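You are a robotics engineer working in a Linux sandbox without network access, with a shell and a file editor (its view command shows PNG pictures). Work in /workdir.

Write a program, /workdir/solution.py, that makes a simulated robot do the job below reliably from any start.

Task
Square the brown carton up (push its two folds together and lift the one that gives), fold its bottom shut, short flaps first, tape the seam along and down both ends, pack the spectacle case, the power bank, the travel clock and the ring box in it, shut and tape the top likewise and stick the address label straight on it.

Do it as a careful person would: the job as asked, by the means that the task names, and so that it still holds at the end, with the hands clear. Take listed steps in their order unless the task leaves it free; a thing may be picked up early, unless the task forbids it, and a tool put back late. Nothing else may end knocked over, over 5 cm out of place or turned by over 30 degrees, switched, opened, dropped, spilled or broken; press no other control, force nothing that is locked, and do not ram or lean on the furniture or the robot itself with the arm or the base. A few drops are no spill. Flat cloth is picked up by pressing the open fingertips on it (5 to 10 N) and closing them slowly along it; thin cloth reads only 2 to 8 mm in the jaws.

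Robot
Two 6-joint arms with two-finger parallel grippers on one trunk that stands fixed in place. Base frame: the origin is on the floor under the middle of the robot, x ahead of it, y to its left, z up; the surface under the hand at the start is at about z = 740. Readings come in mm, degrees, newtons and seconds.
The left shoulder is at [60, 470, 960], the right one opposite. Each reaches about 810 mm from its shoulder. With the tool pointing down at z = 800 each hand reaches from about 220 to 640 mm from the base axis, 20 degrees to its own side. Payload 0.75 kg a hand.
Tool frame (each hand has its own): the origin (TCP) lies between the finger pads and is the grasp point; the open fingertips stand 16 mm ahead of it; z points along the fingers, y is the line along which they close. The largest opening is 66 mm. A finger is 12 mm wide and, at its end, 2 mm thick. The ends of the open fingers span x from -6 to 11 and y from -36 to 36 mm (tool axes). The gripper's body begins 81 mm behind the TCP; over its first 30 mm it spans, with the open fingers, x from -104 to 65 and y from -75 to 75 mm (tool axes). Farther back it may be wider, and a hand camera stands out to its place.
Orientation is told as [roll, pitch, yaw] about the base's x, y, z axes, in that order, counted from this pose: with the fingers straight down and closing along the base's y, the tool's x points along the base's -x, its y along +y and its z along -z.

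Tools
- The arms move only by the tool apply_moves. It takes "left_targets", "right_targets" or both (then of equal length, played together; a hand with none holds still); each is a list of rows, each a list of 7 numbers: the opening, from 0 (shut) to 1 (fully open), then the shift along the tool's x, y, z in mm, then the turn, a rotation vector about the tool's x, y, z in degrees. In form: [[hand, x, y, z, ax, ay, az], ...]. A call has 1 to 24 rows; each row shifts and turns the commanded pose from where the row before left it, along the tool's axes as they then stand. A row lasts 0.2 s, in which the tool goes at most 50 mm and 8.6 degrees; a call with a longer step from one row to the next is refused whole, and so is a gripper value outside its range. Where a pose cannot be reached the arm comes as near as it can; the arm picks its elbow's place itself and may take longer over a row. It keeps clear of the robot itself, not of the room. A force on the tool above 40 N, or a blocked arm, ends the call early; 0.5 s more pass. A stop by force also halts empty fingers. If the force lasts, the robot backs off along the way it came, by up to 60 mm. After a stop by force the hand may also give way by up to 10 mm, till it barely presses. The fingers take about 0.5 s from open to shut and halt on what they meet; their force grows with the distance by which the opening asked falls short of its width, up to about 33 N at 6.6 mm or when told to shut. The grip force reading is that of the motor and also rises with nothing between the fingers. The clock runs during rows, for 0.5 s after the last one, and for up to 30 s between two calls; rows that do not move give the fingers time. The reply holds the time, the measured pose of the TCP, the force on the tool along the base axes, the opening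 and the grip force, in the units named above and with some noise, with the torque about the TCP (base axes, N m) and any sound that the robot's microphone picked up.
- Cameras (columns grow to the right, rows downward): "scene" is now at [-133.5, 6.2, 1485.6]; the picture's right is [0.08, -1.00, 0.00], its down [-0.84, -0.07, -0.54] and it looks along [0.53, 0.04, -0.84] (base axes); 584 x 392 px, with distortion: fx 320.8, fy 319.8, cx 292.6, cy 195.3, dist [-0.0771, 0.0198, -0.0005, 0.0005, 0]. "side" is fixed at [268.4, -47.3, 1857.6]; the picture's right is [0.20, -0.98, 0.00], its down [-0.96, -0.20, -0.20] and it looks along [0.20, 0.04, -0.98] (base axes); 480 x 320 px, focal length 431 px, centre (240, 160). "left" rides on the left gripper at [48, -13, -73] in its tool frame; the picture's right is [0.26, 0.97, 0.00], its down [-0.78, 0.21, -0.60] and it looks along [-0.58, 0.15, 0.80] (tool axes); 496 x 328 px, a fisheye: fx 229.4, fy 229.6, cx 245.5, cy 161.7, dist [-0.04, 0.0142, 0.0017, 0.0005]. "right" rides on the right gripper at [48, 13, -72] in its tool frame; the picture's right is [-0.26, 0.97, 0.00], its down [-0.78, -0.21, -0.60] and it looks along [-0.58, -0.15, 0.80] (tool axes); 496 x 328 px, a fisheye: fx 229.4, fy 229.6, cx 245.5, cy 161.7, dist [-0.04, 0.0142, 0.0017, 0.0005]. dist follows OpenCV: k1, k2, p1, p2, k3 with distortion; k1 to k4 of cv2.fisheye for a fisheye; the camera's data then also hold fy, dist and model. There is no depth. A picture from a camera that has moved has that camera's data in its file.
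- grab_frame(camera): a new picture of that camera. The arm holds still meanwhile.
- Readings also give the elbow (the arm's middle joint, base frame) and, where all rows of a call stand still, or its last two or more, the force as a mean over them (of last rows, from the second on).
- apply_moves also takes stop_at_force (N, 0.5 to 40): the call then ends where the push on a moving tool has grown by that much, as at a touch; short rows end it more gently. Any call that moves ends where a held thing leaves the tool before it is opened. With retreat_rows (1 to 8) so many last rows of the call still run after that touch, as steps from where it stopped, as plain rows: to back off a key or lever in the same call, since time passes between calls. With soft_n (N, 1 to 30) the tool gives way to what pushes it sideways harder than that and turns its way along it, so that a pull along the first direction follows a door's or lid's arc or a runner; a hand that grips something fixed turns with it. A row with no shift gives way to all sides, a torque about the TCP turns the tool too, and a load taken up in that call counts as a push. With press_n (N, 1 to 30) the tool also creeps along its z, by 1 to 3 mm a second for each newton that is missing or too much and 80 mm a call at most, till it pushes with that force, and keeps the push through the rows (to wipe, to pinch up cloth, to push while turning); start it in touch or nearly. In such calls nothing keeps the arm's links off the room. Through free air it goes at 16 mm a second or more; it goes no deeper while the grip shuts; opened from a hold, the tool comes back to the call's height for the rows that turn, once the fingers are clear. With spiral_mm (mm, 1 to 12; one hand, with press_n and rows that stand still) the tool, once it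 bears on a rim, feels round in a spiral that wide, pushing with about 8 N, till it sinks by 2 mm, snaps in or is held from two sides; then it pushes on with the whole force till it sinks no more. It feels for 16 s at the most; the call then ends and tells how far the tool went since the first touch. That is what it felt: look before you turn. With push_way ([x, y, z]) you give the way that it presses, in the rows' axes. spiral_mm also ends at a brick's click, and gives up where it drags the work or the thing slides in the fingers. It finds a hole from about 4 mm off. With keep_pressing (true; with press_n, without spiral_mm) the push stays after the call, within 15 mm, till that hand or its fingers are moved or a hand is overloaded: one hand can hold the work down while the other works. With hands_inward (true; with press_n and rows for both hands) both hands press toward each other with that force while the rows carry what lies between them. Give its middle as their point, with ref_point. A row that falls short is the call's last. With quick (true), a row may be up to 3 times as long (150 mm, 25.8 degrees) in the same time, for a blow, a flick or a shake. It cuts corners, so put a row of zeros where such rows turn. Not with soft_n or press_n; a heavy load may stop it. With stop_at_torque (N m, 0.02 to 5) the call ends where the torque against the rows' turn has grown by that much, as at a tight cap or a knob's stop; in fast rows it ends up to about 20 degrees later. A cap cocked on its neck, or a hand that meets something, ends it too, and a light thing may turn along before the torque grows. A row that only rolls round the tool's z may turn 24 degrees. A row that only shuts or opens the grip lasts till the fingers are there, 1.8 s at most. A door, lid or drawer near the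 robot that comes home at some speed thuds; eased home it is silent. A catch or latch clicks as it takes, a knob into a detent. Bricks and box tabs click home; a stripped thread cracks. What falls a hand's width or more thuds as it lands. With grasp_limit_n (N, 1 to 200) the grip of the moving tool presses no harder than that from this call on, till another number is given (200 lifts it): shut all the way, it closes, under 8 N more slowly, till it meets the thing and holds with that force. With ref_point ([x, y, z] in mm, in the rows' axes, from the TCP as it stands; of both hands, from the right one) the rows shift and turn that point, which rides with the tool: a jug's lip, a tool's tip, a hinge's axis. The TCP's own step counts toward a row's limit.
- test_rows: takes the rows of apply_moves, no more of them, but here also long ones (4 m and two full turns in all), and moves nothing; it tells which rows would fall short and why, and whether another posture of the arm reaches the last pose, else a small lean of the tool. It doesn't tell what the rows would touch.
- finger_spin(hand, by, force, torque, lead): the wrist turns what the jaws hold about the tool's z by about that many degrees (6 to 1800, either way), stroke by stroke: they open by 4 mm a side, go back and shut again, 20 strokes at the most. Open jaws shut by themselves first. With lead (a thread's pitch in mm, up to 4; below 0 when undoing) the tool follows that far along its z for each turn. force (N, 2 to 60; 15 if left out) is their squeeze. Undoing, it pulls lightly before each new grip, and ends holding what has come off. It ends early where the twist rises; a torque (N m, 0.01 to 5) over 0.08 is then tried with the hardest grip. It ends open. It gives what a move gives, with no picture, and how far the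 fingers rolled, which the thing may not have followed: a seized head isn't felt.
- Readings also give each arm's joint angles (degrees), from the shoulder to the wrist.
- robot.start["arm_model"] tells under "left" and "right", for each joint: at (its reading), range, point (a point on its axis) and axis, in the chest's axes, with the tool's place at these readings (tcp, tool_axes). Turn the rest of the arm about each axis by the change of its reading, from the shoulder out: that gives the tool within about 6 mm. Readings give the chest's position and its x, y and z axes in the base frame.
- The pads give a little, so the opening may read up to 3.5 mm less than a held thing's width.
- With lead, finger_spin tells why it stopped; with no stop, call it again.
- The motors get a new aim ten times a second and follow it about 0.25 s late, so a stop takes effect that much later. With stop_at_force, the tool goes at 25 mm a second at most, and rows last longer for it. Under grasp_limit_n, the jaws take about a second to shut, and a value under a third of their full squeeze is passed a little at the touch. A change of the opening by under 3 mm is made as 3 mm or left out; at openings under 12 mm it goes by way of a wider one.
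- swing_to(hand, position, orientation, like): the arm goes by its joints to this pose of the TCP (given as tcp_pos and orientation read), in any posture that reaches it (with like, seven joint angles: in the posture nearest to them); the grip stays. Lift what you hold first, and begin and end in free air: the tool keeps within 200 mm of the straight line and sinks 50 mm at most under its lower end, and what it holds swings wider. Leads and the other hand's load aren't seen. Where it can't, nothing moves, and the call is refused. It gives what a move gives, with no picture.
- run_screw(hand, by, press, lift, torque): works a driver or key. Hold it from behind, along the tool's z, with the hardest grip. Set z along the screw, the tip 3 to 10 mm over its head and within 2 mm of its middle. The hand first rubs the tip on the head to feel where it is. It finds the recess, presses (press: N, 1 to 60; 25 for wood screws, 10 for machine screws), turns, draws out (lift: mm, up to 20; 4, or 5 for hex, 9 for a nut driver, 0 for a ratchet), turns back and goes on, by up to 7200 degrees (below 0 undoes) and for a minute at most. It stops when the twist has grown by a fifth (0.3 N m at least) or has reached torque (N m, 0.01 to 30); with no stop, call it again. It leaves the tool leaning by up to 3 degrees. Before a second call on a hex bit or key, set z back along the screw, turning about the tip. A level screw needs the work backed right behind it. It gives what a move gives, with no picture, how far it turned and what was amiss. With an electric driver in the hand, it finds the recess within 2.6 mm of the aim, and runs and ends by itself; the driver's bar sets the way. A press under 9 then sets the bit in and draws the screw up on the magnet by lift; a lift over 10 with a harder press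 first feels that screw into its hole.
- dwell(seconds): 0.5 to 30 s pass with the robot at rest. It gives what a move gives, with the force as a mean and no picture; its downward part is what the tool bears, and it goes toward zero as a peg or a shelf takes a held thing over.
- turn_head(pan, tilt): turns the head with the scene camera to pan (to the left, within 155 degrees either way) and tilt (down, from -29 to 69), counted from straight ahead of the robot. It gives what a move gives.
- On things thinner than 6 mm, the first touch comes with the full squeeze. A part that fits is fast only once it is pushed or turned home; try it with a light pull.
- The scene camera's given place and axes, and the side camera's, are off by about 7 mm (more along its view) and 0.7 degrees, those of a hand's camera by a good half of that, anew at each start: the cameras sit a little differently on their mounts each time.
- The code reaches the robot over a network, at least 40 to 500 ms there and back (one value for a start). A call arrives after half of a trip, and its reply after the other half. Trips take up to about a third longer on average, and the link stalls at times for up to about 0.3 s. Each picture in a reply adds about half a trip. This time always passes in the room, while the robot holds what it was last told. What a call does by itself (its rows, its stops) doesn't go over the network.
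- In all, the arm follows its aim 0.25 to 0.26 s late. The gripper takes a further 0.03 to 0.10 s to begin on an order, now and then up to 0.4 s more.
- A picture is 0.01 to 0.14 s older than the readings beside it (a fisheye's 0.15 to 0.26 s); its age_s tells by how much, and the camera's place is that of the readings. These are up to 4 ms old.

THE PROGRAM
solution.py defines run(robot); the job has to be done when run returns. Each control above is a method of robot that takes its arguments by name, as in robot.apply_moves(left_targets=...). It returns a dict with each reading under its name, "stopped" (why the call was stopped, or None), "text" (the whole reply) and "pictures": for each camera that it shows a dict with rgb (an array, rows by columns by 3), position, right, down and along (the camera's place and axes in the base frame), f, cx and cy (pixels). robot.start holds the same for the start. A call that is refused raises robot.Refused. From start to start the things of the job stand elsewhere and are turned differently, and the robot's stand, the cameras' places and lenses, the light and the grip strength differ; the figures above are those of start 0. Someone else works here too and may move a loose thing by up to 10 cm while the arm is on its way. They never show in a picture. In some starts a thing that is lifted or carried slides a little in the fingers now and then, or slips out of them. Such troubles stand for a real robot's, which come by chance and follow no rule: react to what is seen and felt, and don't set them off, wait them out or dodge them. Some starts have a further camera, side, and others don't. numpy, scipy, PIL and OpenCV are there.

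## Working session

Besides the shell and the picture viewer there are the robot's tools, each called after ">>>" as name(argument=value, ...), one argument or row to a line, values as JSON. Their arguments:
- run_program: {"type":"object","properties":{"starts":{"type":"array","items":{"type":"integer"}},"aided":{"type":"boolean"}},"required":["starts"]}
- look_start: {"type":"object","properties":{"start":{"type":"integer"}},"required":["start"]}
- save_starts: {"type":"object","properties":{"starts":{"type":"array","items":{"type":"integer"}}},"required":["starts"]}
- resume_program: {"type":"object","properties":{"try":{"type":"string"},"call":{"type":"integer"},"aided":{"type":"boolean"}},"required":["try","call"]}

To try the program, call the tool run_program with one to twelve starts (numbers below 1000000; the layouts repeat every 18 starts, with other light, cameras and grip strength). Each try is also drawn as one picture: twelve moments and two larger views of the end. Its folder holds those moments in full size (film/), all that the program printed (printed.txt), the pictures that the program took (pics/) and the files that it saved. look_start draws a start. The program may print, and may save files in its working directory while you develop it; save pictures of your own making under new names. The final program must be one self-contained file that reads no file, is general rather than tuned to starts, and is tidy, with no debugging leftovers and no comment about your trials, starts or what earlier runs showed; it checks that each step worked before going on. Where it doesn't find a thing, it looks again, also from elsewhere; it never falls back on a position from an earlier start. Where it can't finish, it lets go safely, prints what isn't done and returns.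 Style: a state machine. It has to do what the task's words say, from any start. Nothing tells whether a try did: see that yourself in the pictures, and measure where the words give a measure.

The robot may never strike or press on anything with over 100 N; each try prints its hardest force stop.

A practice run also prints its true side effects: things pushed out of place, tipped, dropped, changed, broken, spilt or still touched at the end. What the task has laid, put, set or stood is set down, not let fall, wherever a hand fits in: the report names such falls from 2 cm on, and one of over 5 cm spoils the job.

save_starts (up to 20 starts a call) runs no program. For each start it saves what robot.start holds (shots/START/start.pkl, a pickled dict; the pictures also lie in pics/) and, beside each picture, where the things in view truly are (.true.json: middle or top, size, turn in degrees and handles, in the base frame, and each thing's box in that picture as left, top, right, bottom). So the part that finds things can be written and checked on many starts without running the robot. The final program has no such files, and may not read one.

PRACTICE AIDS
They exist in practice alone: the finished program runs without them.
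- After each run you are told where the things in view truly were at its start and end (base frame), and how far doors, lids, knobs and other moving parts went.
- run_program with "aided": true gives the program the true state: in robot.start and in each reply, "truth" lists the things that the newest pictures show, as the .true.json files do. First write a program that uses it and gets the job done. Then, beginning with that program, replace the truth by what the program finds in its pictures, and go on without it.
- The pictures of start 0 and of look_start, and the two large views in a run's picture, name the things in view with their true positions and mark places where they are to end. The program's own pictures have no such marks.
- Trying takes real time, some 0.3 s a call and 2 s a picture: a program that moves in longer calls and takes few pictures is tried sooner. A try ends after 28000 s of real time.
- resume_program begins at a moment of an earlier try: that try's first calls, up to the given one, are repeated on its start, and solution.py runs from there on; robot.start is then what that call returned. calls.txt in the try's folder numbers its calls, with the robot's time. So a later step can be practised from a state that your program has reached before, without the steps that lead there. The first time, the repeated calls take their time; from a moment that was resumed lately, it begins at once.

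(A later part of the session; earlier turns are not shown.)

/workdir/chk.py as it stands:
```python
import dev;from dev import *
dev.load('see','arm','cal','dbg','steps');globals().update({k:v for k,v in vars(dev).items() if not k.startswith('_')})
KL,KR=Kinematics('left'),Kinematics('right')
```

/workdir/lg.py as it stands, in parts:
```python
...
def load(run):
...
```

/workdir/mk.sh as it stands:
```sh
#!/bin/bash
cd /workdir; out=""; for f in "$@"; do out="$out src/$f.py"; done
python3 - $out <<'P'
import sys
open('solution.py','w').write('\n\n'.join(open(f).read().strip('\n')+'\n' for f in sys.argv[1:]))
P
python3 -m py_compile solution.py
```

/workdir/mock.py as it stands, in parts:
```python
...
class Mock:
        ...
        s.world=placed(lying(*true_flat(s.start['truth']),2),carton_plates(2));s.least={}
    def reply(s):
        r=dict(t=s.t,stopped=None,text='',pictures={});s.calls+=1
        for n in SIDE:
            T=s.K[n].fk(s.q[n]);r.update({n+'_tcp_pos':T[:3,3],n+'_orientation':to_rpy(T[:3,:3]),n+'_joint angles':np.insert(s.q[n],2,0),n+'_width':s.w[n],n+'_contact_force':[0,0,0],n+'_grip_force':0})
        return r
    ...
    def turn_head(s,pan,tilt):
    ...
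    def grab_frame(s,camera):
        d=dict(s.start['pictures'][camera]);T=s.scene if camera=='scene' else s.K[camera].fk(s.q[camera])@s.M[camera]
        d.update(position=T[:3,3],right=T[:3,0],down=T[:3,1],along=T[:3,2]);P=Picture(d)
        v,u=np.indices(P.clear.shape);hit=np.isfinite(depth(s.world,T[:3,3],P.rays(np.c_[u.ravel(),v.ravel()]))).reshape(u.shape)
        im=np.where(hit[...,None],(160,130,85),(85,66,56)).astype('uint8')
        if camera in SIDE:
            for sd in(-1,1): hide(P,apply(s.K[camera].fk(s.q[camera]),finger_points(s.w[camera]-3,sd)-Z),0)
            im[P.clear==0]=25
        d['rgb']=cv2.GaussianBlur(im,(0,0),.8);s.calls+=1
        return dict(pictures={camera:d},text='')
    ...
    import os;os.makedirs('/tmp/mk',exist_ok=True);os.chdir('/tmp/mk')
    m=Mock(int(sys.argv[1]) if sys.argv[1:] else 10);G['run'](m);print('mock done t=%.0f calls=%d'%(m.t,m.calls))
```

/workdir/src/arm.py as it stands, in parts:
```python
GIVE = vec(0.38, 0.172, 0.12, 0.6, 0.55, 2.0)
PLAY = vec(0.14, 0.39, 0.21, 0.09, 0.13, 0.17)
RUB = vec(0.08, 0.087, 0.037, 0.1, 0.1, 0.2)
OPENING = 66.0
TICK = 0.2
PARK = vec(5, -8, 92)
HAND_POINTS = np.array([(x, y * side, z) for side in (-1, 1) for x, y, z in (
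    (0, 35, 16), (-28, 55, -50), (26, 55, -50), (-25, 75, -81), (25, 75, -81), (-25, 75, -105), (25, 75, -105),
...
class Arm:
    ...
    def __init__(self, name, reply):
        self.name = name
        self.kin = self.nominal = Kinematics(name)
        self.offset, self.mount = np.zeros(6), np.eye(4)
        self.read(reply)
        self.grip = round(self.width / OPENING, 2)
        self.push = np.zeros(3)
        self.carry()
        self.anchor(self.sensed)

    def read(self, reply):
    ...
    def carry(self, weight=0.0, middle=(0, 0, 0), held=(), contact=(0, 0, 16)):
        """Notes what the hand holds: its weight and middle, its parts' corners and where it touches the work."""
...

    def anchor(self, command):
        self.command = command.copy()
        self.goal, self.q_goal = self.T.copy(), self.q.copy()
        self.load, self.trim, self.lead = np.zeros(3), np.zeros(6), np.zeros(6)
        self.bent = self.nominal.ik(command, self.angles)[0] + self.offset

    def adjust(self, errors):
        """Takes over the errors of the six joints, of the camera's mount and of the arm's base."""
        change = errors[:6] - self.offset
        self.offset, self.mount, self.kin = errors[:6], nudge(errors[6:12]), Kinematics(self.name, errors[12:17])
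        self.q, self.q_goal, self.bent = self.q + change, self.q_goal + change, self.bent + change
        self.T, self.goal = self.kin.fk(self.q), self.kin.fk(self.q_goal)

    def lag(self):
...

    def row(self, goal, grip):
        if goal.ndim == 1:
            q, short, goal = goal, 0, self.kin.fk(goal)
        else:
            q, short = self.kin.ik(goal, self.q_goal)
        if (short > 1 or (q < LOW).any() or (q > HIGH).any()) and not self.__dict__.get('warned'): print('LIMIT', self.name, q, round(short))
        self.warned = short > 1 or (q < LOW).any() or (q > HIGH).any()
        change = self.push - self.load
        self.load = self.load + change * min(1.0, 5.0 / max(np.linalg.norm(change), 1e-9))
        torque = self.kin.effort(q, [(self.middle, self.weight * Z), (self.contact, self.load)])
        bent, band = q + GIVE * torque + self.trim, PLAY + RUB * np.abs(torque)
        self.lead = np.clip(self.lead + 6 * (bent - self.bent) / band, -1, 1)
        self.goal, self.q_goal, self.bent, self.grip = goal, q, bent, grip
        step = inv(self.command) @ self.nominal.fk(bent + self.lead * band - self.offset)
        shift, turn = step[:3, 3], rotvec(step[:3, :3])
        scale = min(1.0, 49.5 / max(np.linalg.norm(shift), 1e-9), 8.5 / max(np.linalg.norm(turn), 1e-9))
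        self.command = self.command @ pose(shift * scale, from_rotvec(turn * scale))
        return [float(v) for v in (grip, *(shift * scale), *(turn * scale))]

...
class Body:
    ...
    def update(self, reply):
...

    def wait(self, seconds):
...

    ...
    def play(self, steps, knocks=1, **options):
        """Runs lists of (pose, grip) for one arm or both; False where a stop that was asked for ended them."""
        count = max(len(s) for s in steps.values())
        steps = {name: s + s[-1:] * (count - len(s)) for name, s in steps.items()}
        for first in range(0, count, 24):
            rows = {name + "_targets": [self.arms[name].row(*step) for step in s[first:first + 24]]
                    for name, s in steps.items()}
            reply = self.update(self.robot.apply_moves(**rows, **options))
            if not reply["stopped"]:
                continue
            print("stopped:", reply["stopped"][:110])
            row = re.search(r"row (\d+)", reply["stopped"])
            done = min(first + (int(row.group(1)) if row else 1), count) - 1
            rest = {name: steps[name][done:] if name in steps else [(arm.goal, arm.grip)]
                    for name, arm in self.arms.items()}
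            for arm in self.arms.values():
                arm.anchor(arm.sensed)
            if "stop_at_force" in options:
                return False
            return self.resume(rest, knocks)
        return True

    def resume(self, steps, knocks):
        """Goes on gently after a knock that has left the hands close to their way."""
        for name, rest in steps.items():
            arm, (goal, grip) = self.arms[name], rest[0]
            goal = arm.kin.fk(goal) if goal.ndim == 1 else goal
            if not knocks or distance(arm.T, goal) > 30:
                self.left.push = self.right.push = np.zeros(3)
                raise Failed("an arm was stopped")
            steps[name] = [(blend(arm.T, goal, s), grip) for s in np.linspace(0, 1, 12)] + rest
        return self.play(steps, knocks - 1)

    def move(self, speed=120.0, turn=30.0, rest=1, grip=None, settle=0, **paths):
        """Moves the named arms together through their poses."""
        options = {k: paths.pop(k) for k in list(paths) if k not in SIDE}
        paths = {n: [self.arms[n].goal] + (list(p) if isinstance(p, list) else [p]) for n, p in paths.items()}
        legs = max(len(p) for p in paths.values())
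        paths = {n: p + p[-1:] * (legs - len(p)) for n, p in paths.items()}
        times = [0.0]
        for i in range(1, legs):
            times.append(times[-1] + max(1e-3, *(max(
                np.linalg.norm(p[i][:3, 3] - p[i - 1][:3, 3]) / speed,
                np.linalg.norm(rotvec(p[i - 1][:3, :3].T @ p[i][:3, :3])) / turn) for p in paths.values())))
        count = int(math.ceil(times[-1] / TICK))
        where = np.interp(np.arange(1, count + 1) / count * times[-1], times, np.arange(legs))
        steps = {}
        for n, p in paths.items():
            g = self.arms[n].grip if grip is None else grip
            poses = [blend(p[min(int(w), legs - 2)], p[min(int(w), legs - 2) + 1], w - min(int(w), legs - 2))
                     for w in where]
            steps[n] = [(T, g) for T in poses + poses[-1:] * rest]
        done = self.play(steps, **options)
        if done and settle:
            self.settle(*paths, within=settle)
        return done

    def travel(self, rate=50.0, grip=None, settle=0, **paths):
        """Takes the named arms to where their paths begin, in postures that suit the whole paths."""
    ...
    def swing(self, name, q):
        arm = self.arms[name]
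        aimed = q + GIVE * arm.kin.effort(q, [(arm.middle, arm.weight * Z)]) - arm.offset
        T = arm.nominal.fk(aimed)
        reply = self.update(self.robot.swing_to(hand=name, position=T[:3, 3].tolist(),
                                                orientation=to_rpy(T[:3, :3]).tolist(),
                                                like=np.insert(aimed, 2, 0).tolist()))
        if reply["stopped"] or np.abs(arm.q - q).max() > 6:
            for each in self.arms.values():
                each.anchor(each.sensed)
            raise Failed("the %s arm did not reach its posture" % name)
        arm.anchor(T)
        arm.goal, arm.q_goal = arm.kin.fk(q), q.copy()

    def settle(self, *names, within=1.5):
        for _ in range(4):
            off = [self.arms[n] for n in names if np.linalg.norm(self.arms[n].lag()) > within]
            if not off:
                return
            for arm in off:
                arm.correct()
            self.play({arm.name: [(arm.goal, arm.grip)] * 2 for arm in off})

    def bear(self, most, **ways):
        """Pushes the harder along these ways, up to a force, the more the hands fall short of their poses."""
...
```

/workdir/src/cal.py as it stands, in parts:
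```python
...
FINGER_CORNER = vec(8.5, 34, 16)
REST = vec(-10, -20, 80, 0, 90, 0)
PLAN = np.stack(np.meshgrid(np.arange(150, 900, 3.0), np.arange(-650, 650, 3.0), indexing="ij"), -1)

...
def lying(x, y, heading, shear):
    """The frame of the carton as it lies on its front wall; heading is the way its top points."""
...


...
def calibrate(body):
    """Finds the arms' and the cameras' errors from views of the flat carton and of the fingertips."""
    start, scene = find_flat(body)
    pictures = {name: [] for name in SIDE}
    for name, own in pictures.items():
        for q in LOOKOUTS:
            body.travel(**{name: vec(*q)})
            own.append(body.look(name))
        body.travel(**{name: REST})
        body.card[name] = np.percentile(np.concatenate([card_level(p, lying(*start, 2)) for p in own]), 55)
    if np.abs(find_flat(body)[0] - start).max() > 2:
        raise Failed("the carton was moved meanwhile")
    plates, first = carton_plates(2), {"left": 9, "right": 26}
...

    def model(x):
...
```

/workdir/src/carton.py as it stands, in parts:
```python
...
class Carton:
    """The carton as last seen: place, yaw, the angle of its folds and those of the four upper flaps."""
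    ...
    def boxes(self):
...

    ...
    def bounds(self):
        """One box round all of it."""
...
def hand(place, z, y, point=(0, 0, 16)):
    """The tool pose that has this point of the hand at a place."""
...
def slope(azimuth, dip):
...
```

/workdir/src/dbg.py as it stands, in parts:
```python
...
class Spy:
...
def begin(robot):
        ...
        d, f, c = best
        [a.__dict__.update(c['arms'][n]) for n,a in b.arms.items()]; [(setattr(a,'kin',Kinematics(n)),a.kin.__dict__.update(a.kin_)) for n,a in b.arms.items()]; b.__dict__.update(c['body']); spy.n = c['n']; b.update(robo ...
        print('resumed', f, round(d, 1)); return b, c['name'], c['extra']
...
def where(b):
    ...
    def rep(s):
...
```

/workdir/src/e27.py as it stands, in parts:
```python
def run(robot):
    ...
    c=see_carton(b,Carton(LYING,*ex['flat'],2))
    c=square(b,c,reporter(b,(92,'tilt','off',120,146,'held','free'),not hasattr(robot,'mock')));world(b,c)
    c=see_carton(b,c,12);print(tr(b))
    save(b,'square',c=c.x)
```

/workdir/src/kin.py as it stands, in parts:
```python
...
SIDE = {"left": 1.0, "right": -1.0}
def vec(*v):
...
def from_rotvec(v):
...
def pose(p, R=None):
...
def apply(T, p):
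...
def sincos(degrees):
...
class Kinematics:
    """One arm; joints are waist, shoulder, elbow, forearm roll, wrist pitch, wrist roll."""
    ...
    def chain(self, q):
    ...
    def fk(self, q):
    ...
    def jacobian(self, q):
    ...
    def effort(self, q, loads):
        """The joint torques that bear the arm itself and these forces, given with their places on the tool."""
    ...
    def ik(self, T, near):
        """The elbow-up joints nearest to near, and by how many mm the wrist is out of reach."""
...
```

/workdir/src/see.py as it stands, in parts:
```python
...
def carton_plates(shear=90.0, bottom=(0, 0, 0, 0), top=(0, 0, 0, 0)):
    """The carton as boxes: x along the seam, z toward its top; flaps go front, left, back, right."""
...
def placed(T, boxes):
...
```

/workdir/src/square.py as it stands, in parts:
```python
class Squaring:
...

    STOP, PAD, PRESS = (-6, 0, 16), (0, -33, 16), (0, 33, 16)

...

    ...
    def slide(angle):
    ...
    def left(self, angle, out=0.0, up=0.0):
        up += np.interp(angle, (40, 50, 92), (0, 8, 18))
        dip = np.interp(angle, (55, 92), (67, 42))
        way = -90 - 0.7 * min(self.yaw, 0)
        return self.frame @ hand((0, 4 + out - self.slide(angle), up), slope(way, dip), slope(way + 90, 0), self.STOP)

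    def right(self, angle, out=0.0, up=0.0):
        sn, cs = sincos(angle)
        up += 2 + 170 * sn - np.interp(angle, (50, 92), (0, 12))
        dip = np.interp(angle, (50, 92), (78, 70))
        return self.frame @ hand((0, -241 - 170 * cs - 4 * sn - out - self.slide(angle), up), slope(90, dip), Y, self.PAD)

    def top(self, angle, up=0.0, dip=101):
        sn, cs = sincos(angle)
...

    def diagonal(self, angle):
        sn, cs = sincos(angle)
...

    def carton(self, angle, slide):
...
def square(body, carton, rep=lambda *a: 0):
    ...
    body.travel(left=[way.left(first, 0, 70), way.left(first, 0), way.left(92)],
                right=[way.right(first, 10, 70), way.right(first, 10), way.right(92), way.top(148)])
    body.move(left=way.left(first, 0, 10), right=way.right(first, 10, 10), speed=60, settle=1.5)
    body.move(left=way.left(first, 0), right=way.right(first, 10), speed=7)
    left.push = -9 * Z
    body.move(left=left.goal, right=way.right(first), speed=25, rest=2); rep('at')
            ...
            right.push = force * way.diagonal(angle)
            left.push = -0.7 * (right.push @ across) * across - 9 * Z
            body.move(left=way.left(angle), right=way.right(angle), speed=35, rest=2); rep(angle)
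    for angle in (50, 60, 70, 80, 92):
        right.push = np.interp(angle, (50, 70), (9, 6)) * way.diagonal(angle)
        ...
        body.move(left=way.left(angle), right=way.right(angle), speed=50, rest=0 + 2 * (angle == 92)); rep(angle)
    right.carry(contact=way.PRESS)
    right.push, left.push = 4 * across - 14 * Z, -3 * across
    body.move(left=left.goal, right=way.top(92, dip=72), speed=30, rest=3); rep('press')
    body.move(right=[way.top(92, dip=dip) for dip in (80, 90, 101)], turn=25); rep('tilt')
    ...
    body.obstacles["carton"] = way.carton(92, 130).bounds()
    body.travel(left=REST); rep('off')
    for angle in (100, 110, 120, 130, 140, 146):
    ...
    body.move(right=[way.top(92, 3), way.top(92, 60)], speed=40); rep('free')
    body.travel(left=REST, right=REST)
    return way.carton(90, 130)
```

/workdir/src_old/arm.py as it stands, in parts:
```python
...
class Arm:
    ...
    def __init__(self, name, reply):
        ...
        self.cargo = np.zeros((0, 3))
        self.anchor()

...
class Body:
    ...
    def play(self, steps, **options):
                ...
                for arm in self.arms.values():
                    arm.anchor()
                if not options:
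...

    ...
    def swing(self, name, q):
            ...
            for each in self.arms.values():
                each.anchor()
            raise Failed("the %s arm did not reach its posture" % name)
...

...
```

>>> run_program(
  starts=[2,12,16],
)

```text
start 2: the program ran to its end; ended at 228 s after 73 calls; force stops 0; side effects: none; picture: runs/063_start2/film.png
truly, at the start (base frame, mm): spectacle case middle [355.0, 240.0, 757.0], turned 14.0 degrees; brown carton inside top [424.0, 34.0, 828.0], turned -119.0 degrees; power bank middle [434.0, 351.0, 751.0], turned 99.0 degrees; travel clock middle [560.0, 360.0, 753.0], turned -4.0 degrees; ring box middle [549.0, 258.0, 757.0], turned -47.0 degrees; address label middle [664.0, -377.0, 815.0], turned -115.0 degrees; brown carton back bottom flap middle [298.0, -90.0, 752.0], turned to 0.0 degrees (shut 90.0, open 0.0); brown carton back wall middle [380.0, -136.0, 752.0], turned to 178.0 degrees (shut 90.0, open 0.0); brown carton front bottom flap middle [381.0, 58.0, 742.0], turned to 0.0 degrees (shut 90.0, open 0.0); brown carton left bottom flap middle [402.0, 87.0, 749.0], turned to 0.0 degrees (shut 90.0, open 0.0); brown carton left wall middle [480.0, 43.0, 749.0], turned to 2.0 degrees (shut 90.0, open 0.0); brown carton back top flap middle [462.0, -181.0, 752.0], turned to 0.0 degrees (shut 90.0, open 0.0); brown carton front top flap middle [545.0, -33.0, 742.0], turned to 0.0 degrees (shut 90.0, open 0.0); brown carton left top flap middle [559.0, -1.0, 749.0], turned to 0.0 degrees (shut 90.0, open 0.0)
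truly, at the end (base frame, mm): spectacle case middle [316.0, 198.0, 757.0], turned 14.0 degrees; brown carton inside top [424.0, 34.0, 828.0], turned -119.0 degrees; power bank middle [434.0, 351.0, 751.0], turned 99.0 degrees; travel clock middle [560.0, 360.0, 753.0], turned -4.0 degrees; ring box middle [549.0, 258.0, 757.0], turned -47.0 degrees; address label middle [664.0, -377.0, 815.0], turned -115.0 degrees
truly, parts that move: brown carton back bottom flap turns from 90 (shut) to 0 (open) degrees: 0 at the start, 0 to 0 on the way, 0 at the end; brown carton back wall turns from 90 (shut) to 0 (open) degrees: 178 at the start, 178 to 178 on the way, 178 at the end; brown carton front bottom flap turns from 90 (shut) to 0 (open) degrees: 0 at the start, 0 to 0 on the way, 0 at the end; brown carton left bottom flap turns from 90 (shut) to 0 (open) degrees: 0 at the start, 0 to 0 on the way, 0 at the end; brown carton left wall turns from 90 (shut) to 0 (open) degrees: 2 at the start, 2 to 2 on the way, 2 at the end; brown carton back top flap turns from 90 (shut) to 0 (open) degrees: 0 at the start, 0 to 0 on the way, 0 at the end; brown carton front top flap turns from 90 (shut) to 0 (open) degrees: 0 at the start, 0 to 0 on the way, 0 at the end; brown carton left top flap turns from 90 (shut) to 0 (open) degrees: 0 at the start, 0 to 0 on the way, 0 at the end
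cal 1.01 0.25
== checkpoint cal call 73

start 12: the program ran to its end; ended at 237 s after 73 calls; force stops 0; side effects: none; picture: runs/063_start12/film.png
truly, at the start (base frame, mm): brown carton middle [353.0, 62.0, 742.0], turned -79.0 degrees; spectacle case middle [350.0, 266.0, 757.0], turned -17.0 degrees; brown carton inside top [309.0, 54.0, 828.0], turned -79.0 degrees; power bank middle [438.0, 388.0, 751.0], turned -66.0 degrees; travel clock middle [487.0, 261.0, 753.0], turned 83.0 degrees; ring box middle [609.0, 309.0, 757.0], turned 79.0 degrees; address label middle [725.0, -362.0, 815.0], turned -100.0 degrees; brown carton back bottom flap middle [293.0, -122.0, 752.0], turned to 0.0 degrees (shut 90.0, open 0.0); brown carton front bottom flap middle [261.0, 45.0, 742.0], turned to 0.0 degrees (shut 90.0, open 0.0); brown carton back wall middle [385.0, -105.0, 752.0], turned to 178.0 degrees (shut 90.0, open 0.0); brown carton left bottom flap middle [258.0, 80.0, 749.0], turned to 0.0 degrees (shut 90.0, open 0.0); brown carton left wall middle [347.0, 97.0, 749.0], turned to 2.0 degrees (shut 90.0, open 0.0); brown carton back top flap middle [477.0, -87.0, 752.0], turned to 0.0 degrees (shut 90.0, open 0.0); brown carton front top flap middle [445.0, 80.0, 742.0], turned to 0.0 degrees (shut 90.0, open 0.0); brown carton left top flap middle [435.0, 113.0, 749.0], turned to 0.0 degrees (shut 90.0, open 0.0); red tape gun middle [503.0, -365.0, 769.0], turned 50.0 degrees
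truly, at the end (base frame, mm): brown carton middle [353.0, 62.0, 742.0], turned -79.0 degrees; spectacle case middle [350.0, 266.0, 757.0], turned -17.0 degrees; brown carton inside top [309.0, 54.0, 828.0], turned -79.0 degrees; power bank middle [438.0, 388.0, 751.0], turned -66.0 degrees; travel clock middle [487.0, 261.0, 753.0], turned 83.0 degrees; ring box middle [609.0, 309.0, 757.0], turned 79.0 degrees; address label middle [725.0, -362.0, 815.0], turned -100.0 degrees
truly, parts that move: brown carton back bottom flap turns from 90 (shut) to 0 (open) degrees: 0 at the start, 0 to 0 on the way, 0 at the end; brown carton front bottom flap turns from 90 (shut) to 0 (open) degrees: 0 at the start, 0 to 0 on the way, 0 at the end; brown carton back wall turns from 90 (shut) to 0 (open) degrees: 178 at the start, 178 to 178 on the way, 178 at the end; brown carton left bottom flap turns from 90 (shut) to 0 (open) degrees: 0 at the start, 0 to 0 on the way, 0 at the end; brown carton left wall turns from 90 (shut) to 0 (open) degrees: 2 at the start, 2 to 2 on the way, 2 at the end; brown carton back top flap turns from 90 (shut) to 0 (open) degrees: 0 at the start, 0 to 0 on the way, 0 at the end; brown carton front top flap turns from 90 (shut) to 0 (open) degrees: 0 at the start, 0 to 0 on the way, 0 at the end; brown carton left top flap turns from 90 (shut) to 0 (open) degrees: 0 at the start, 0 to 0 on the way, 0 at the end
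cal 1.02 0.24
== checkpoint cal call 73

start 16: the program ran to its end; ended at 241 s after 73 calls; force stops 0; side effects: none; picture: runs/063_start16/film.png
truly, at the start (base frame, mm): brown carton middle [358.0, 44.0, 742.0], turned -73.0 degrees; spectacle case middle [378.0, 264.0, 757.0], turned -9.0 degrees; brown carton inside top [316.0, 31.0, 828.0], turned -73.0 degrees; power bank middle [550.0, 306.0, 751.0], turned -95.0 degrees; travel clock middle [504.0, 435.0, 753.0], turned 115.0 degrees; ring box middle [411.0, 352.0, 757.0], turned -120.0 degrees; address label middle [659.0, -383.0, 815.0], turned -85.0 degrees; brown carton front bottom flap middle [268.0, 17.0, 742.0], turned to 0.0 degrees (shut 90.0, open 0.0); brown carton left bottom flap middle [262.0, 52.0, 749.0], turned to 0.0 degrees (shut 90.0, open 0.0); brown carton left wall middle [348.0, 78.0, 749.0], turned to 2.0 degrees (shut 90.0, open 0.0); brown carton back bottom flap middle [317.0, -146.0, 752.0], turned to 0.0 degrees (shut 90.0, open 0.0); brown carton back wall middle [407.0, -119.0, 752.0], turned to 178.0 degrees (shut 90.0, open 0.0); brown carton left top flap middle [434.0, 104.0, 749.0], turned to 0.0 degrees (shut 90.0, open 0.0); brown carton front top flap middle [448.0, 71.0, 742.0], turned to 0.0 degrees (shut 90.0, open 0.0); brown carton back top flap middle [497.0, -92.0, 752.0], turned to 0.0 degrees (shut 90.0, open 0.0)
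truly, at the end (base frame, mm): brown carton middle [358.0, 44.0, 742.0], turned -73.0 degrees; spectacle case middle [378.0, 264.0, 757.0], turned -9.0 degrees; brown carton inside top [316.0, 31.0, 828.0], turned -73.0 degrees; power bank middle [550.0, 306.0, 751.0], turned -95.0 degrees; travel clock middle [504.0, 435.0, 753.0], turned 115.0 degrees; ring box middle [411.0, 352.0, 757.0], turned -120.0 degrees; address label middle [659.0, -383.0, 815.0], turned -85.0 degrees
truly, parts that move: brown carton front bottom flap turns from 90 (shut) to 0 (open) degrees: 0 at the start, 0 to 0 on the way, 0 at the end; brown carton left bottom flap turns from 90 (shut) to 0 (open) degrees: 0 at the start, 0 to 0 on the way, 0 at the end; brown carton left wall turns from 90 (shut) to 0 (open) degrees: 2 at the start, 2 to 2 on the way, 2 at the end; brown carton back bottom flap turns from 90 (shut) to 0 (open) degrees: 0 at the start, 0 to 0 on the way, 0 at the end; brown carton back wall turns from 90 (shut) to 0 (open) degrees: 178 at the start, 178 to 178 on the way, 178 at the end; brown carton left top flap turns from 90 (shut) to 0 (open) degrees: 0 at the start, 0 to 0 on the way, 0 at the end; brown carton front top flap turns from 90 (shut) to 0 (open) degrees: 0 at the start, 0 to 0 on the way, 0 at the end; brown carton back top flap turns from 90 (shut) to 0 (open) degrees: 0 at the start, 0 to 0 on the way, 0 at the end
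cal 1.04 0.23
== checkpoint cal call 73
```

```bash
cd /workdir; cat > /tmp/a.py <<'E'
import sys;sys.path.insert(0,'/workdir')
from chk import *
from lg import load
np.set_printoptions(precision=2,suppress=True,linewidth=200)
for run in('063_start2','063_start12','063_start16'):
  L=load(run)
  for n in SIDE:
    K=Kinematics(n);rows=[];cre=[];prev=None
    for i,k,a,r in L:
        if k not in('apply_moves','dwell') or i<5: continue
        q=np.delete(r[n+'_joint angles'],2);c=K.ik(r[n]['command'],q)[0];tau=K.effort(q,[])
        if k=='apply_moves' and n+'_targets' in a and np.abs(np.array(a[n+'_targets'])[-1,1:]).max()<.01: rows.append((c-q,tau,r[n]['lead'],q-r[n]['goal'],i))
        if k=='dwell' and a['seconds']>2: cre.append((a['seconds'],(q-prev)*r[n]['lead']))
        prev=q
    e,tau,lead,err=[np.array([r[j] for r in rows]) for j in range(4)]
    print(run,n,len(rows),'rms',np.sqrt((err**2).mean(0)))
    for j in(0,1,2,4):
        m=np.abs(lead[:,j])>.99
        A=np.c_[tau[m,j],lead[m,j],lead[m,j]*abs(tau[m,j])] if j in(1,2) else np.c_[tau[m,j],lead[m,j]]
        x=np.linalg.lstsq(A,e[m,j],rcond=None)[0];print('  j',j,x.round(3).tolist(),'res %.2f'%(A@x-e[m,j]).std(),end='')
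    print('\n   creep3',np.mean([c for s,c in cre if s<5],0),'creep20',[c for s,c in cre if s>5][0])
print(GIVE,PLAY,RUB)
E
python3 /tmp/a.py
```

```text
063_start2 left 19 rms [0.11 0.28 0.29 0.19 0.19 0.31]
  j 0 [0.0, 0.178] res 0.09  j 1 [0.179, 0.831, 0.027] res 0.23  j 2 [0.101, -0.858, 0.38] res 0.23  j 4 [0.268, 0.195] res 0.16
   creep3 [0.02 0.08 0.16 0.04 0.06 0.04] creep20 [ 0.1  0.6  0.9 -0.   0.8  0.1]
063_start2 right 19 rms [0.11 0.3  0.28 0.2  0.23 0.3 ]
  j 0 [0.0, 0.161] res 0.10  j 1 [0.19, 0.673, 0.073] res 0.19  j 2 [0.083, 1.388, -0.27] res 0.21  j 4 [0.711, 0.181] res 0.22
   creep3 [-0.01  0.11  0.16 -0.03  0.02 -0.01] creep20 [0.1 0.6 0.4 0.1 0.1 0. ]
063_start12 left 19 rms [0.21 0.17 0.27 0.23 0.21 0.3 ]
  j 0 [0.0, 0.154] res 0.18  j 1 [0.185, 0.166, 0.129] res 0.14  j 2 [0.119, 0.24, 0.034] res 0.26  j 4 [-0.031, 0.223] res 0.13
   creep3 [0.01 0.06 0.18 0.01 0.09 0.  ] creep20 [-0.   0.6  0.4 -0.   0.2  0. ]
063_start12 right 19 rms [0.09 0.29 0.26 0.32 0.2  0.37]
  j 0 [0.0, 0.151] res 0.08  j 1 [0.194, 0.849, 0.04] res 0.17  j 2 [0.079, -0.897, 0.37] res 0.21  j 4 [0.533, 0.14] res 0.17
   creep3 [0.01 0.07 0.2  0.   0.03 0.  ] creep20 [ 0.1  0.5  0.6 -0.2  0.2 -0.4]
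063_start16 left 19 rms [0.07 0.19 0.22 0.15 0.2  0.23]
  j 0 [0.0, 0.141] res 0.07  j 1 [0.188, 0.621, 0.053] res 0.12  j 2 [0.101, 0.325, 0.023] res 0.21  j 4 [0.415, 0.186] res 0.19
   creep3 [0.02 0.08 0.15 0.01 0.04 0.02] creep20 [-0.   0.6  0.4  0.1  0.2  0.1]
063_start16 right 19 rms [0.13 0.22 0.2  0.25 0.21 0.28]
  j 0 [0.0, 0.159] res 0.13  j 1 [0.195, 0.615, 0.064] res 0.11  j 2 [0.098, -0.047, 0.117] res 0.18  j 4 [0.256, 0.146] res 0.18
   creep3 [0.03 0.08 0.21 0.04 0.05 0.  ] creep20 [-0.   0.6  0.5  0.1  0.2  0. ]
[0.38 0.17 0.12 0.6  0.55 2.  ] [0.14 0.39 0.21 0.09 0.13 0.17] [0.08 0.09 0.04 0.1  0.1  0.2 ]
```

```bash
cd /workdir; cat > /tmp/a.py <<'E'
import sys;sys.path.insert(0,'/workdir')
from chk import *
from lg import load
np.set_printoptions(precision=3,suppress=True,linewidth=200)
D=[]
for run in('063_start2','063_start12','063_start16'):
  L=load(run)
  for n in SIDE:
    K=Kinematics(n)
    for i,k,a,r in L:
        if k not in('apply_moves','dwell') or i<5: continue
        q=np.delete(r[n+'_joint angles'],2);c=K.ik(r[n]['command'],q)[0]
        J=K.jacobian(q);w=np.r_[np.array(r[n+'_contact_force'])/1000,r[n+'_ft_torque']]
        T,P,ax=K.chain(q)
        tq=lambda p,m:(np.cross(p-np.array(P),Z)*ax).sum(1)*(np.arange(6)<m)/1000
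        G=np.array([tq(apply(T,(-5,0,-110)),6),tq(apply(T,(0,0,-200)),6),tq(P[2],2),tq(apply(T,(95,0,-110)),6)-tq(apply(T,(-5,0,-110)),6)])
        D.append((c-q,J.T@w,K.effort(q,[]),G,k=='dwell'))
e,t,g,G,dw=[np.array([d[j] for d in D]) for j in range(5)]
for j in range(6):
    A=np.c_[t[:,j],g[:,j]];x=np.linalg.lstsq(A,e[:,j],rcond=None)[0];print(j,x,'res',(A@x-e[:,j]).std().round(3),'e',e[:,j].std().round(2),'t',t[:,j].std().round(2),end=' | ')
    A=np.c_[t[:,j],G[:,:,j]];x=np.linalg.lstsq(A,e[:,j],rcond=None)[0];print(x,(A@x-e[:,j]).std().round(3))
E
python3 /tmp/a.py
```

```text
0 [-0.012  0.   ] res 0.156 e 0.16 t 0.92 | [-0.012  0.     0.     0.     0.   ] 0.156
1 [-0.458  0.13 ] res 0.68 e 0.88 t 1.31 | [-0.437  8.689 -6.354 -0.898  2.498] 0.6
2 [-0.14   0.085] res 0.298 e 0.42 t 2.13 | [-0.138  0.079  1.131  0.     0.273] 0.297
3 [0.18 0.43] res 0.192 e 0.22 t 0.3 | [ 0.181  3.54  -0.008  0.    -0.12 ] 0.193
4 [0.042 0.401] res 0.231 e 0.26 t 1.33 | [ 0.065  1.243 -0.003  0.    -1.151] 0.232
5 [-2.949 10.682] res 0.267 e 0.33 t 0.04 | [-2.949  0.221  0.     0.    -4.422] 0.267
```

```bash
cd /workdir; cat > /tmp/a.py <<'E'
import sys;sys.path.insert(0,'/workdir')
from chk import *
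from lg import load
np.set_printoptions(precision=2,suppress=True,linewidth=200)
L=load('062');i0=[i for i,l in enumerate(L) if l[3].get('stopped')][0]
G2=vec(.38,.188,.10,.6,.5,2.)
for n,use in(('right',range(62,99)),('left',range(77,99))):
    K=Kinematics(n);r=L[i0][3];q0=np.delete(r[n+'_joint angles'],2)
    def res(d,show=0):
        C=K.fk(q0+d);q=q0.copy();qc=q0.copy();out=[]
        for i,k,a,r in L[i0+1:]:
            if k!='apply_moves' or n+'_targets' not in a: continue
            for row in a[n+'_targets']:
                C=C@pose(row[1:4],from_rotvec(row[4:]));qc=K.ik(C,qc)[0];tau=K.effort(q,[]);band=PLAY+RUB*abs(tau);rest=qc-G2*tau;q=np.clip(q,rest-band,rest+band)
            m=np.delete(r[n+'_joint angles'],2)
            if i in use: out.append(m-q)
        return np.concatenate(out)
    f=least_squares(res,np.zeros(6),diff_step=None,x_scale=1,method='lm');print(n,'offset',f.x,'rms',f.fun.std().round(2),res(np.zeros(6)).std().round(2),'sag',G2*K.effort(q0,[]))
E
python3 /tmp/a.py
```

```text
right offset [-0.23 -1.29  0.15  0.07 -0.28 -0.45] rms 0.17 0.79 sag [ 0.   -1.42 -0.29  0.07 -0.02 -0.02]
left offset [-0.08 -0.7  -0.25  0.7  -0.33 -0.56] rms 0.15 1.07 sag [ 0.   -1.12 -0.21  0.06 -0.   -0.  ]
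```

```bash
cd /workdir
python3 - <<'E'
s=open('src/arm.py').read()
s=s.replace("GIVE = vec(0.38, 0.172, 0.12, 0.6, 0.55, 2.0)","GIVE = vec(0.38, 0.187, 0.105, 0.6, 0.55, 2.0)")
s=s.replace("PLAY = vec(0.14, 0.39, 0.21, 0.09, 0.13, 0.17)","PLAY = vec(0.15, 0.55, 0.24, 0.09, 0.16, 0.17)")
s=s.replace("RUB = vec(0.08, 0.087, 0.037, 0.1, 0.1, 0.2)","RUB = vec(0.08, 0.068, 0.037, 0.1, 0.1, 0.2)")
a=s.index("    def anchor(self");b=s.index("    def adjust(")
s=s[:a]+'''    def anchor(self, command=None):
        """Starts anew from a known command, or from the likely one where a stop has changed it."""
        self.sure = command is not None
        sag = GIVE * self.kin.effort(self.q, [(self.middle, self.weight * Z)])
        self.command = command.copy() if self.sure else self.nominal.fk(self.angles + sag)
        self.goal, self.q_goal, self.still = self.T.copy(), self.q.copy(), 0
        self.load, self.trim, self.lead = np.zeros(3), np.zeros(6), np.zeros(6)
        self.bent = self.nominal.ik(self.command, self.angles)[0] + self.offset

'''+s[b:]
s=s.replace("self.anchor(self.sensed)","self.anchor()").replace("arm.anchor(arm.sensed)","arm.anchor()").replace("each.anchor(each.sensed)","each.anchor()")
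s=s.replace("""        self.lead = np.clip(self.lead + 6 * (bent - self.bent) / band, -1, 1)
""","""        self.still = self.still + 1 if np.abs(bent - self.bent).max() < 1e-3 else 0
        self.lead = np.clip(self.lead + 6 * (bent - self.bent) / band, -1, 1) * (self.still < 2)
""")
s=s.replace("turn=30.0, rest=1,","turn=30.0, rest=2,")
s=s.replace("[(arm.goal, arm.grip)] * 2 for arm in off}","[(arm.goal, arm.grip)] * 3 for arm in off}")
s=s.replace("+ rest\n        return self.play","+ rest + rest[-1:] * 2\n        return self.play")
s=s.replace('''    def settle(self''','''    def withdraw(self, *names):
        """Takes arms out of the way and out of the scene camera's view."""
        names = names or SIDE
        self.travel(**{name: REST for name in names})
        for name in names:
            if not self.arms[name].sure:
                self.swing(name, REST)

    def settle(self''')
s=s.replace("PARK = vec(5, -8, 92)","PARK = vec(5, -8, 92)\nREST = vec(-10, -20, 80, 0, 90, 0)")
open('src/arm.py','w').write(s)
s=open('src/cal.py').read()
s=s.replace("REST = vec(-10, -20, 80, 0, 90, 0)\n","").replace("body.travel(**{name: REST})","body.withdraw(name)")
open('src/cal.py','w').write(s)
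s=open('src/square.py').read()
s=s.replace('''        up += np.interp(angle, (40, 50, 92), (0, 8, 18))
        dip = np.interp(angle, (55, 92), (67, 42))
''','''        dip = np.interp(angle, (40, 60, 92), (78, 66, 42))
        up += 14.5 * sincos(dip)[1] + np.interp(angle, (40, 50, 92), (0, 5, 8))
''')
s=s.replace('''        up += 2 + 170 * sn - np.interp(angle, (50, 92), (0, 12))
        dip = np.interp(angle, (50, 92), (78, 70))
''','''        up += 170 * sn - np.interp(angle, (20, 50, 92), (1, 3, 10))
        dip = np.interp(angle, (50, 92), (75, 70))
''')
s=s.replace("    body.travel(left=REST); rep","    body.withdraw(\"left\"); rep").replace("body.travel(left=REST, right=REST)","body.withdraw()")
s=s.replace("rest=3); rep('press')","rest=3); rep('press')")
s=s.replace("speed=60, settle=1.5)","speed=60, settle=2.5)").replace("left.push = -9 * Z","left.push = -8 * Z").replace("* across - 9 * Z","* across - 8 * Z")
s=s.replace('''    for angle in (50, 60, 70, 80, 92):''','''    if right.lag() @ across < -25 or left.lag() @ across < -15: print('SLIPPED')
    for angle in (50, 60, 70, 80, 92):''')
open('src/square.py','w').write(s)
s=open('src/dbg.py').read()
s=s.replace("b.__dict__.update(c['body']);","b.__dict__.update(c['body']); [setattr(a,'sure',True) for a in b.arms.values() if 'sure' not in c['arms'][a.name]];")
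open('src/dbg.py','w').write(s)
E
sed -i "s/(92,'tilt','off',120,146,'held','free'),not hasattr(robot,'mock')/('at',10,40,92,'off',146,'held','free'),0/" src/e27.py
./mk.sh kin cam see arm cal carton square dbg e27; python3 mock.py 16 | tail -1
```

```text
mock done t=83 calls=47
```

>>> resume_program(
  try="063_start16",
  call=73,
  aided=true,
)

```text
start 16: the program crashed; ended at 241 s after 0 calls; force stops 0; side effects: none; picture: runs/064_start16/film.png
truly, at the start (base frame, mm): brown carton middle [358.0, 44.0, 742.0], turned -73.0 degrees; spectacle case middle [378.0, 264.0, 757.0], turned -9.0 degrees; brown carton inside top [316.0, 31.0, 828.0], turned -73.0 degrees; power bank middle [550.0, 306.0, 751.0], turned -95.0 degrees; travel clock middle [504.0, 435.0, 753.0], turned 115.0 degrees; ring box middle [411.0, 352.0, 757.0], turned -120.0 degrees; address label middle [659.0, -383.0, 815.0], turned -85.0 degrees; brown carton front bottom flap middle [268.0, 17.0, 742.0], turned to 0.0 degrees (shut 90.0, open 0.0); brown carton left bottom flap middle [262.0, 52.0, 749.0], turned to 0.0 degrees (shut 90.0, open 0.0); brown carton left wall middle [348.0, 78.0, 749.0], turned to 2.0 degrees (shut 90.0, open 0.0); brown carton back bottom flap middle [317.0, -146.0, 752.0], turned to 0.0 degrees (shut 90.0, open 0.0); brown carton back wall middle [407.0, -119.0, 752.0], turned to 178.0 degrees (shut 90.0, open 0.0); brown carton left top flap middle [434.0, 104.0, 749.0], turned to 0.0 degrees (shut 90.0, open 0.0); brown carton front top flap middle [448.0, 71.0, 742.0], turned to 0.0 degrees (shut 90.0, open 0.0); brown carton back top flap middle [497.0, -92.0, 752.0], turned to 0.0 degrees (shut 90.0, open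 0.0)
truly, at the end (base frame, mm): brown carton middle [358.0, 44.0, 742.0], turned -73.0 degrees; spectacle case middle [378.0, 264.0, 757.0], turned -9.0 degrees; brown carton inside top [316.0, 31.0, 828.0], turned -73.0 degrees; power bank middle [550.0, 306.0, 751.0], turned -95.0 degrees; travel clock middle [504.0, 435.0, 753.0], turned 115.0 degrees; ring box middle [411.0, 352.0, 757.0], turned -120.0 degrees; address label middle [659.0, -383.0, 815.0], turned -85.0 degrees
truly, parts that move: brown carton front bottom flap turns from 90 (shut) to 0 (open) degrees: 0 at the start, 0 to 0 on the way, 0 at the end; brown carton left bottom flap turns from 90 (shut) to 0 (open) degrees: 0 at the start, 0 to 0 on the way, 0 at the end; brown carton left wall turns from 90 (shut) to 0 (open) degrees: 2 at the start, 2 to 2 on the way, 2 at the end; brown carton back bottom flap turns from 90 (shut) to 0 (open) degrees: 0 at the start, 0 to 0 on the way, 0 at the end; brown carton back wall turns from 90 (shut) to 0 (open) degrees: 178 at the start, 178 to 178 on the way, 178 at the end; brown carton left top flap turns from 90 (shut) to 0 (open) degrees: 0 at the start, 0 to 0 on the way, 0 at the end; brown carton front top flap turns from 90 (shut) to 0 (open) degrees: 0 at the start, 0 to 0 on the way, 0 at the end; brown carton back top flap turns from 90 (shut) to 0 (open) degrees: 0 at the start, 0 to 0 on the way, 0 at the end
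resumed /workdir/runs/063_start16/ck_cal_73.pkl 0.1
Traceback (most recent call last):
  File "solution.py", line 1088, in run
    b.obstacles.pop('table')
    ~~~~~~~~~~~~~~~^^^^^^^^^
KeyError: 'table'
```

```bash
cd /workdir; python3 - <<'E'
s=open('mock.py').read()
s=s.replace("""    def reply(s):""","""    def resume(s,f):
        c=s.ck=pickle.load(open(f,'rb'));s.t=c['t']
        for n in SIDE: a=c['arms'][n];s.q[n]=a['angles'].copy();s.qc[n]=s.q[n].copy();s.cmd[n]=a['command'].copy();s.w[n]=a['width']
        s.turn_head(0,50);s.start.update(s.reply()|{'pictures':s.start['pictures']})
        e=c['extra'];s.world=Carton(*e['c']).boxes() if 'c' in e else placed(lying(*e['flat'],2),carton_plates(2))
    def reply(s):""")
s=s.replace("""        v,u=np.indices(P.clear.shape);""","""        if hasattr(s,'ck'):
            if camera=='scene': T=T@s.ck['body']['head']
            else: a=s.ck['arms'][camera];T=s.K[camera].fk(s.q[camera]+a['offset'])@s.M[camera]@a['mount']
            P.T=T
        v,u=np.indices(P.clear.shape);""")
s=s.replace("""    m=Mock(int(sys.argv[1]) if sys.argv[1:] else 10);G""","""    import glob
    m=Mock(int(sys.argv[1].split('start')[-1])%18)
    if sys.argv[2:]: m.resume(glob.glob('/workdir/runs/%s/ck_*_%s.pkl'%(sys.argv[1],sys.argv[2]))[0])
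    G""")
s=s.replace("im=np.where(hit[...,None],(160,130,85),(85,66,56)).astype('uint8')","""im=np.where(hit[...,None],(160,130,85),(85,66,56)).astype(float)
        if hasattr(s,'ck'): im[...,2]*=np.exp(np.log(136/91)-s.ck['body']['card'][camera])
        im=im.astype('uint8')""")
open('mock.py','w').write(s)
E
sed -i "s/b.obstacles.pop('table')/b.obstacles.pop('table',0)/; s/save(b,'square',c=c.x)/save(b,'square',c=(c.stance,*c.x))/" src/e27.py
./mk.sh kin cam see arm cal carton square dbg e27; python3 mock.py 063_start16 73 | tail -4
```

```text
   see lying [395.9 -83.3  16.2  90.1   0.   -0.1   0.    0. ] share 1.00 n116 [0.5 0.3 0.2 0.2]
('2', ([358, 44, 742], -73, 0))
== checkpoint square call 115
mock done t=312 calls=44
```

>>> resume_program(
  try="063_start16",
  call=73,
  aided=true,
)

```text
start 16: the program crashed; ended at 334 s after 41 calls; force stops 0; side effects: none; picture: runs/065_start16/film.png
truly, at the start (base frame, mm): brown carton middle [358.0, 44.0, 742.0], turned -73.0 degrees; spectacle case middle [378.0, 264.0, 757.0], turned -9.0 degrees; brown carton inside top [316.0, 31.0, 828.0], turned -73.0 degrees; power bank middle [550.0, 306.0, 751.0], turned -95.0 degrees; travel clock middle [504.0, 435.0, 753.0], turned 115.0 degrees; ring box middle [411.0, 352.0, 757.0], turned -120.0 degrees; address label middle [659.0, -383.0, 815.0], turned -85.0 degrees; brown carton front bottom flap middle [268.0, 17.0, 742.0], turned to 0.0 degrees (shut 90.0, open 0.0); brown carton left bottom flap middle [262.0, 52.0, 749.0], turned to 0.0 degrees (shut 90.0, open 0.0); brown carton left wall middle [348.0, 78.0, 749.0], turned to 2.0 degrees (shut 90.0, open 0.0); brown carton back bottom flap middle [317.0, -146.0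, 752.0], turned to 0.0 degrees (shut 90.0, open 0.0); brown carton back wall middle [407.0, -119.0, 752.0], turned to 178.0 degrees (shut 90.0, open 0.0); brown carton left top flap middle [434.0, 104.0, 749.0], turned to 0.0 degrees (shut 90.0, open 0.0); brown carton front top flap middle [448.0, 71.0, 742.0], turned to 0.0 degrees (shut 90.0, open 0.0); brown carton back top flap middle [497.0, -92.0, 752.0], turned to 0.0 degrees (shut 90.0, open 0.0)
truly, at the end (base frame, mm): brown carton middle [392.0, -72.0, 742.0], turned -73.0 degrees; spectacle case middle [378.0, 264.0, 757.0], turned -9.0 degrees; brown carton inside top [350.0, -86.0, 828.0], turned -73.0 degrees; power bank middle [550.0, 306.0, 751.0], turned -95.0 degrees; travel clock middle [504.0, 435.0, 753.0], turned 115.0 degrees; ring box middle [411.0, 352.0, 757.0], turned -120.0 degrees; address label middle [659.0, -383.0, 815.0], turned -85.0 degrees
truly, parts that move: brown carton front bottom flap turns from 90 (shut) to 0 (open) degrees: 0 at the start, 0 to 0.7 on the way, 0.7 at the end; brown carton left bottom flap turns from 90 (shut) to 0 (open) degrees: 0 at the start, 0 to 0 on the way, 0 at the end; brown carton left wall turns from 90 (shut) to 0 (open) degrees: 2 at the start, 2 to 95.5 on the way, 34.1 at the end; brown carton back bottom flap turns from 90 (shut) to 0 (open) degrees: 0 at the start, 0 to 0.1 on the way, 0.1 at the end; brown carton back wall turns from 90 (shut) to 0 (open) degrees: 178 at the start, 84.5 to 178 on the way, 145.9 at the end; brown carton left top flap turns from 90 (shut) to 0 (open) degrees: 0 at the start, 0 to 0 on the way, 0 at the end; brown carton front top flap turns from 90 (shut) to 0 (open) degrees: 0 at the start, 0 to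 0.2 on the way, 0.2 at the end; brown carton back top flap turns from 90 (shut) to 0 (open) degrees: 0 at the start, 0 to 0 on the way, 0 at the end
resumed /workdir/runs/063_start16/ck_cal_73.pkl 0.1
   see lying [383.6 -39.9  16.2   2.2   0.1   0.4   0.    0. ] share 0.91 n98 [0.6 0.4 0.2 0.4]
#80 at [ 0  1 -1] F[ 3 -3  4] [1 0 0] F[-3 -1 -1] 2 2 None
#84 10 [ 1  1 -1] F[0 7 8] [ 5 -6  3] F[  8 -10  -2] 8.7 8 None
#88 40 [ 0  1 -1] F[-3  8  2] [ 3 -4  0] F[ 0 -7  2] 38.9  ([357, 49, 742], -74, 0)
#94 92 [ 3  2 -1] F[-1  5  0] [  0  -6 -13] F[ 1 -2 10] 95.5  ([394, -75, 749], -73, 4)
#100 off [0 1 1] F[2 0 3] [ 4 -5  4] F[-2 -1  2] 34.1  ([392, -72, 742], -73, 0)
#107 146 [0 1 1] F[ 2 -1  1] [ 4 -3  6] F[4 7 1] 34.1  ([392, -72, 742], -73, 0)
#109 held [0 1 1] F[1 0 1] [ 4 -3  6] F[2 4 1] 34.1  ([392, -72, 742], -73, 0)
#112 free [0 1 0] F[2 1 0] [-1  1  1] F[-4 -5 -4] 34.1  ([392, -72, 742], -73, 0)
   see lying [392.1 -67.8  16.7  98.3   0.    0.1  -0.1   0.2] share 0.39 n45 [0.8 1.2 0.4 1. ]
Traceback (most recent call last):
  File "solution.py", line 1091, in run
    c=see_carton(b,c,12);print(tr(b))
  File "solution.py", line 880, in see_carton
    raise Failed("the carton is not where it should be")
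<run_path>.Failed: the carton is not where it should be
```

```bash
cd /workdir; python3 - <<'E'
s=open('src/square.py').read()
a=s.index("    def top(self");b=s.index("    def diagonal")
s=s[:a]+'''    def bend(self, angle, out=0.0, up=0.0):
        sn, cs = sincos(angle)
        place = (0, -240 - 149 * cs - 4 * sn - out - self.slide(92), 4 + 149 * sn - 4 * cs + up)
        return self.frame @ hand(place, slope(90, np.interp(angle, (100, 146), (70, 75))), Y, self.PAD)

'''+s[b:]
s=s.replace("STOP, PAD, PRESS = (-6, 0, 16), (0, -33, 16), (0, 33, 16)","STOP, PAD = (-6, 0, 16), (0, -33, 16)").replace("way.top(148)","way.bend(146)")
a=s.index("    right.carry(contact=way.PRESS)")
s=s[:a]+'''    right.push, left.push = 6 * across - 14 * Z, -3 * across
    body.move(left=left.goal, right=way.bend(92), speed=30, rest=3); rep('press')
    left.push = np.zeros(3)
    body.move(left=[way.left(92, 20, 30), way.left(92, 50, 200)], speed=120)
    body.obstacles["carton"] = way.carton(92, 130).bounds()
    body.withdraw("left"); rep('off')
    for angle in (100, 110, 120, 130, 140, 146):
        right.push = np.interp(angle, (100, 130), (15, 9)) * (0.35 * across - Z)
        body.move(right=way.bend(angle), speed=40, rest=0 + 2 * (angle > 145)); rep(angle)
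    body.bear(20, right=-Z); rep('borne')
    body.wait(12); rep('held')
    right.push = 2 * across - 5 * Z
    body.move(right=[way.bend(a) for a in (135, 120, 105)], speed=50, rest=0); rep(105)
    right.push = np.zeros(3)
    body.move(right=[way.bend(90, 0, 3), way.bend(90, 30, 10), way.bend(90, 30, 80)], speed=40); rep('free')
    body.withdraw()
    return way.carton(90, 130)
'''
s=s.replace("    if right.lag() @ across < -25 or left.lag() @ across < -15: print('SLIPPED')\n","")
open('src/square.py','w').write(s)
E
sed -i "s/('at',10,40,92,'off',146,'held','free')/(20,92,'off',120,146,'held','free')/" src/e27.py
./mk.sh kin cam see arm cal carton square dbg e27; python3 mock.py 063_start16 73 | tail -1;python3 mock.py 063_start2 73 | grep -v '^#'
```

```text
mock done t=310 calls=42
resumed /workdir/runs/063_start2/ck_cal_73.pkl 0.2
   see lying [419.6 -59.7 -28.9   2.   -0.    0.   -0.    0. ] share 1.00 n102 [0.6 0.5 0.2 0.6]
   see lying [397.8 -99.2 -28.9  90.    0.   -0.    0.1  -0. ] share 0.98 n90 [0.6 0.4 0.3 0.3]
('2', None)
== checkpoint square call 114
mock done t=299 calls=43
```

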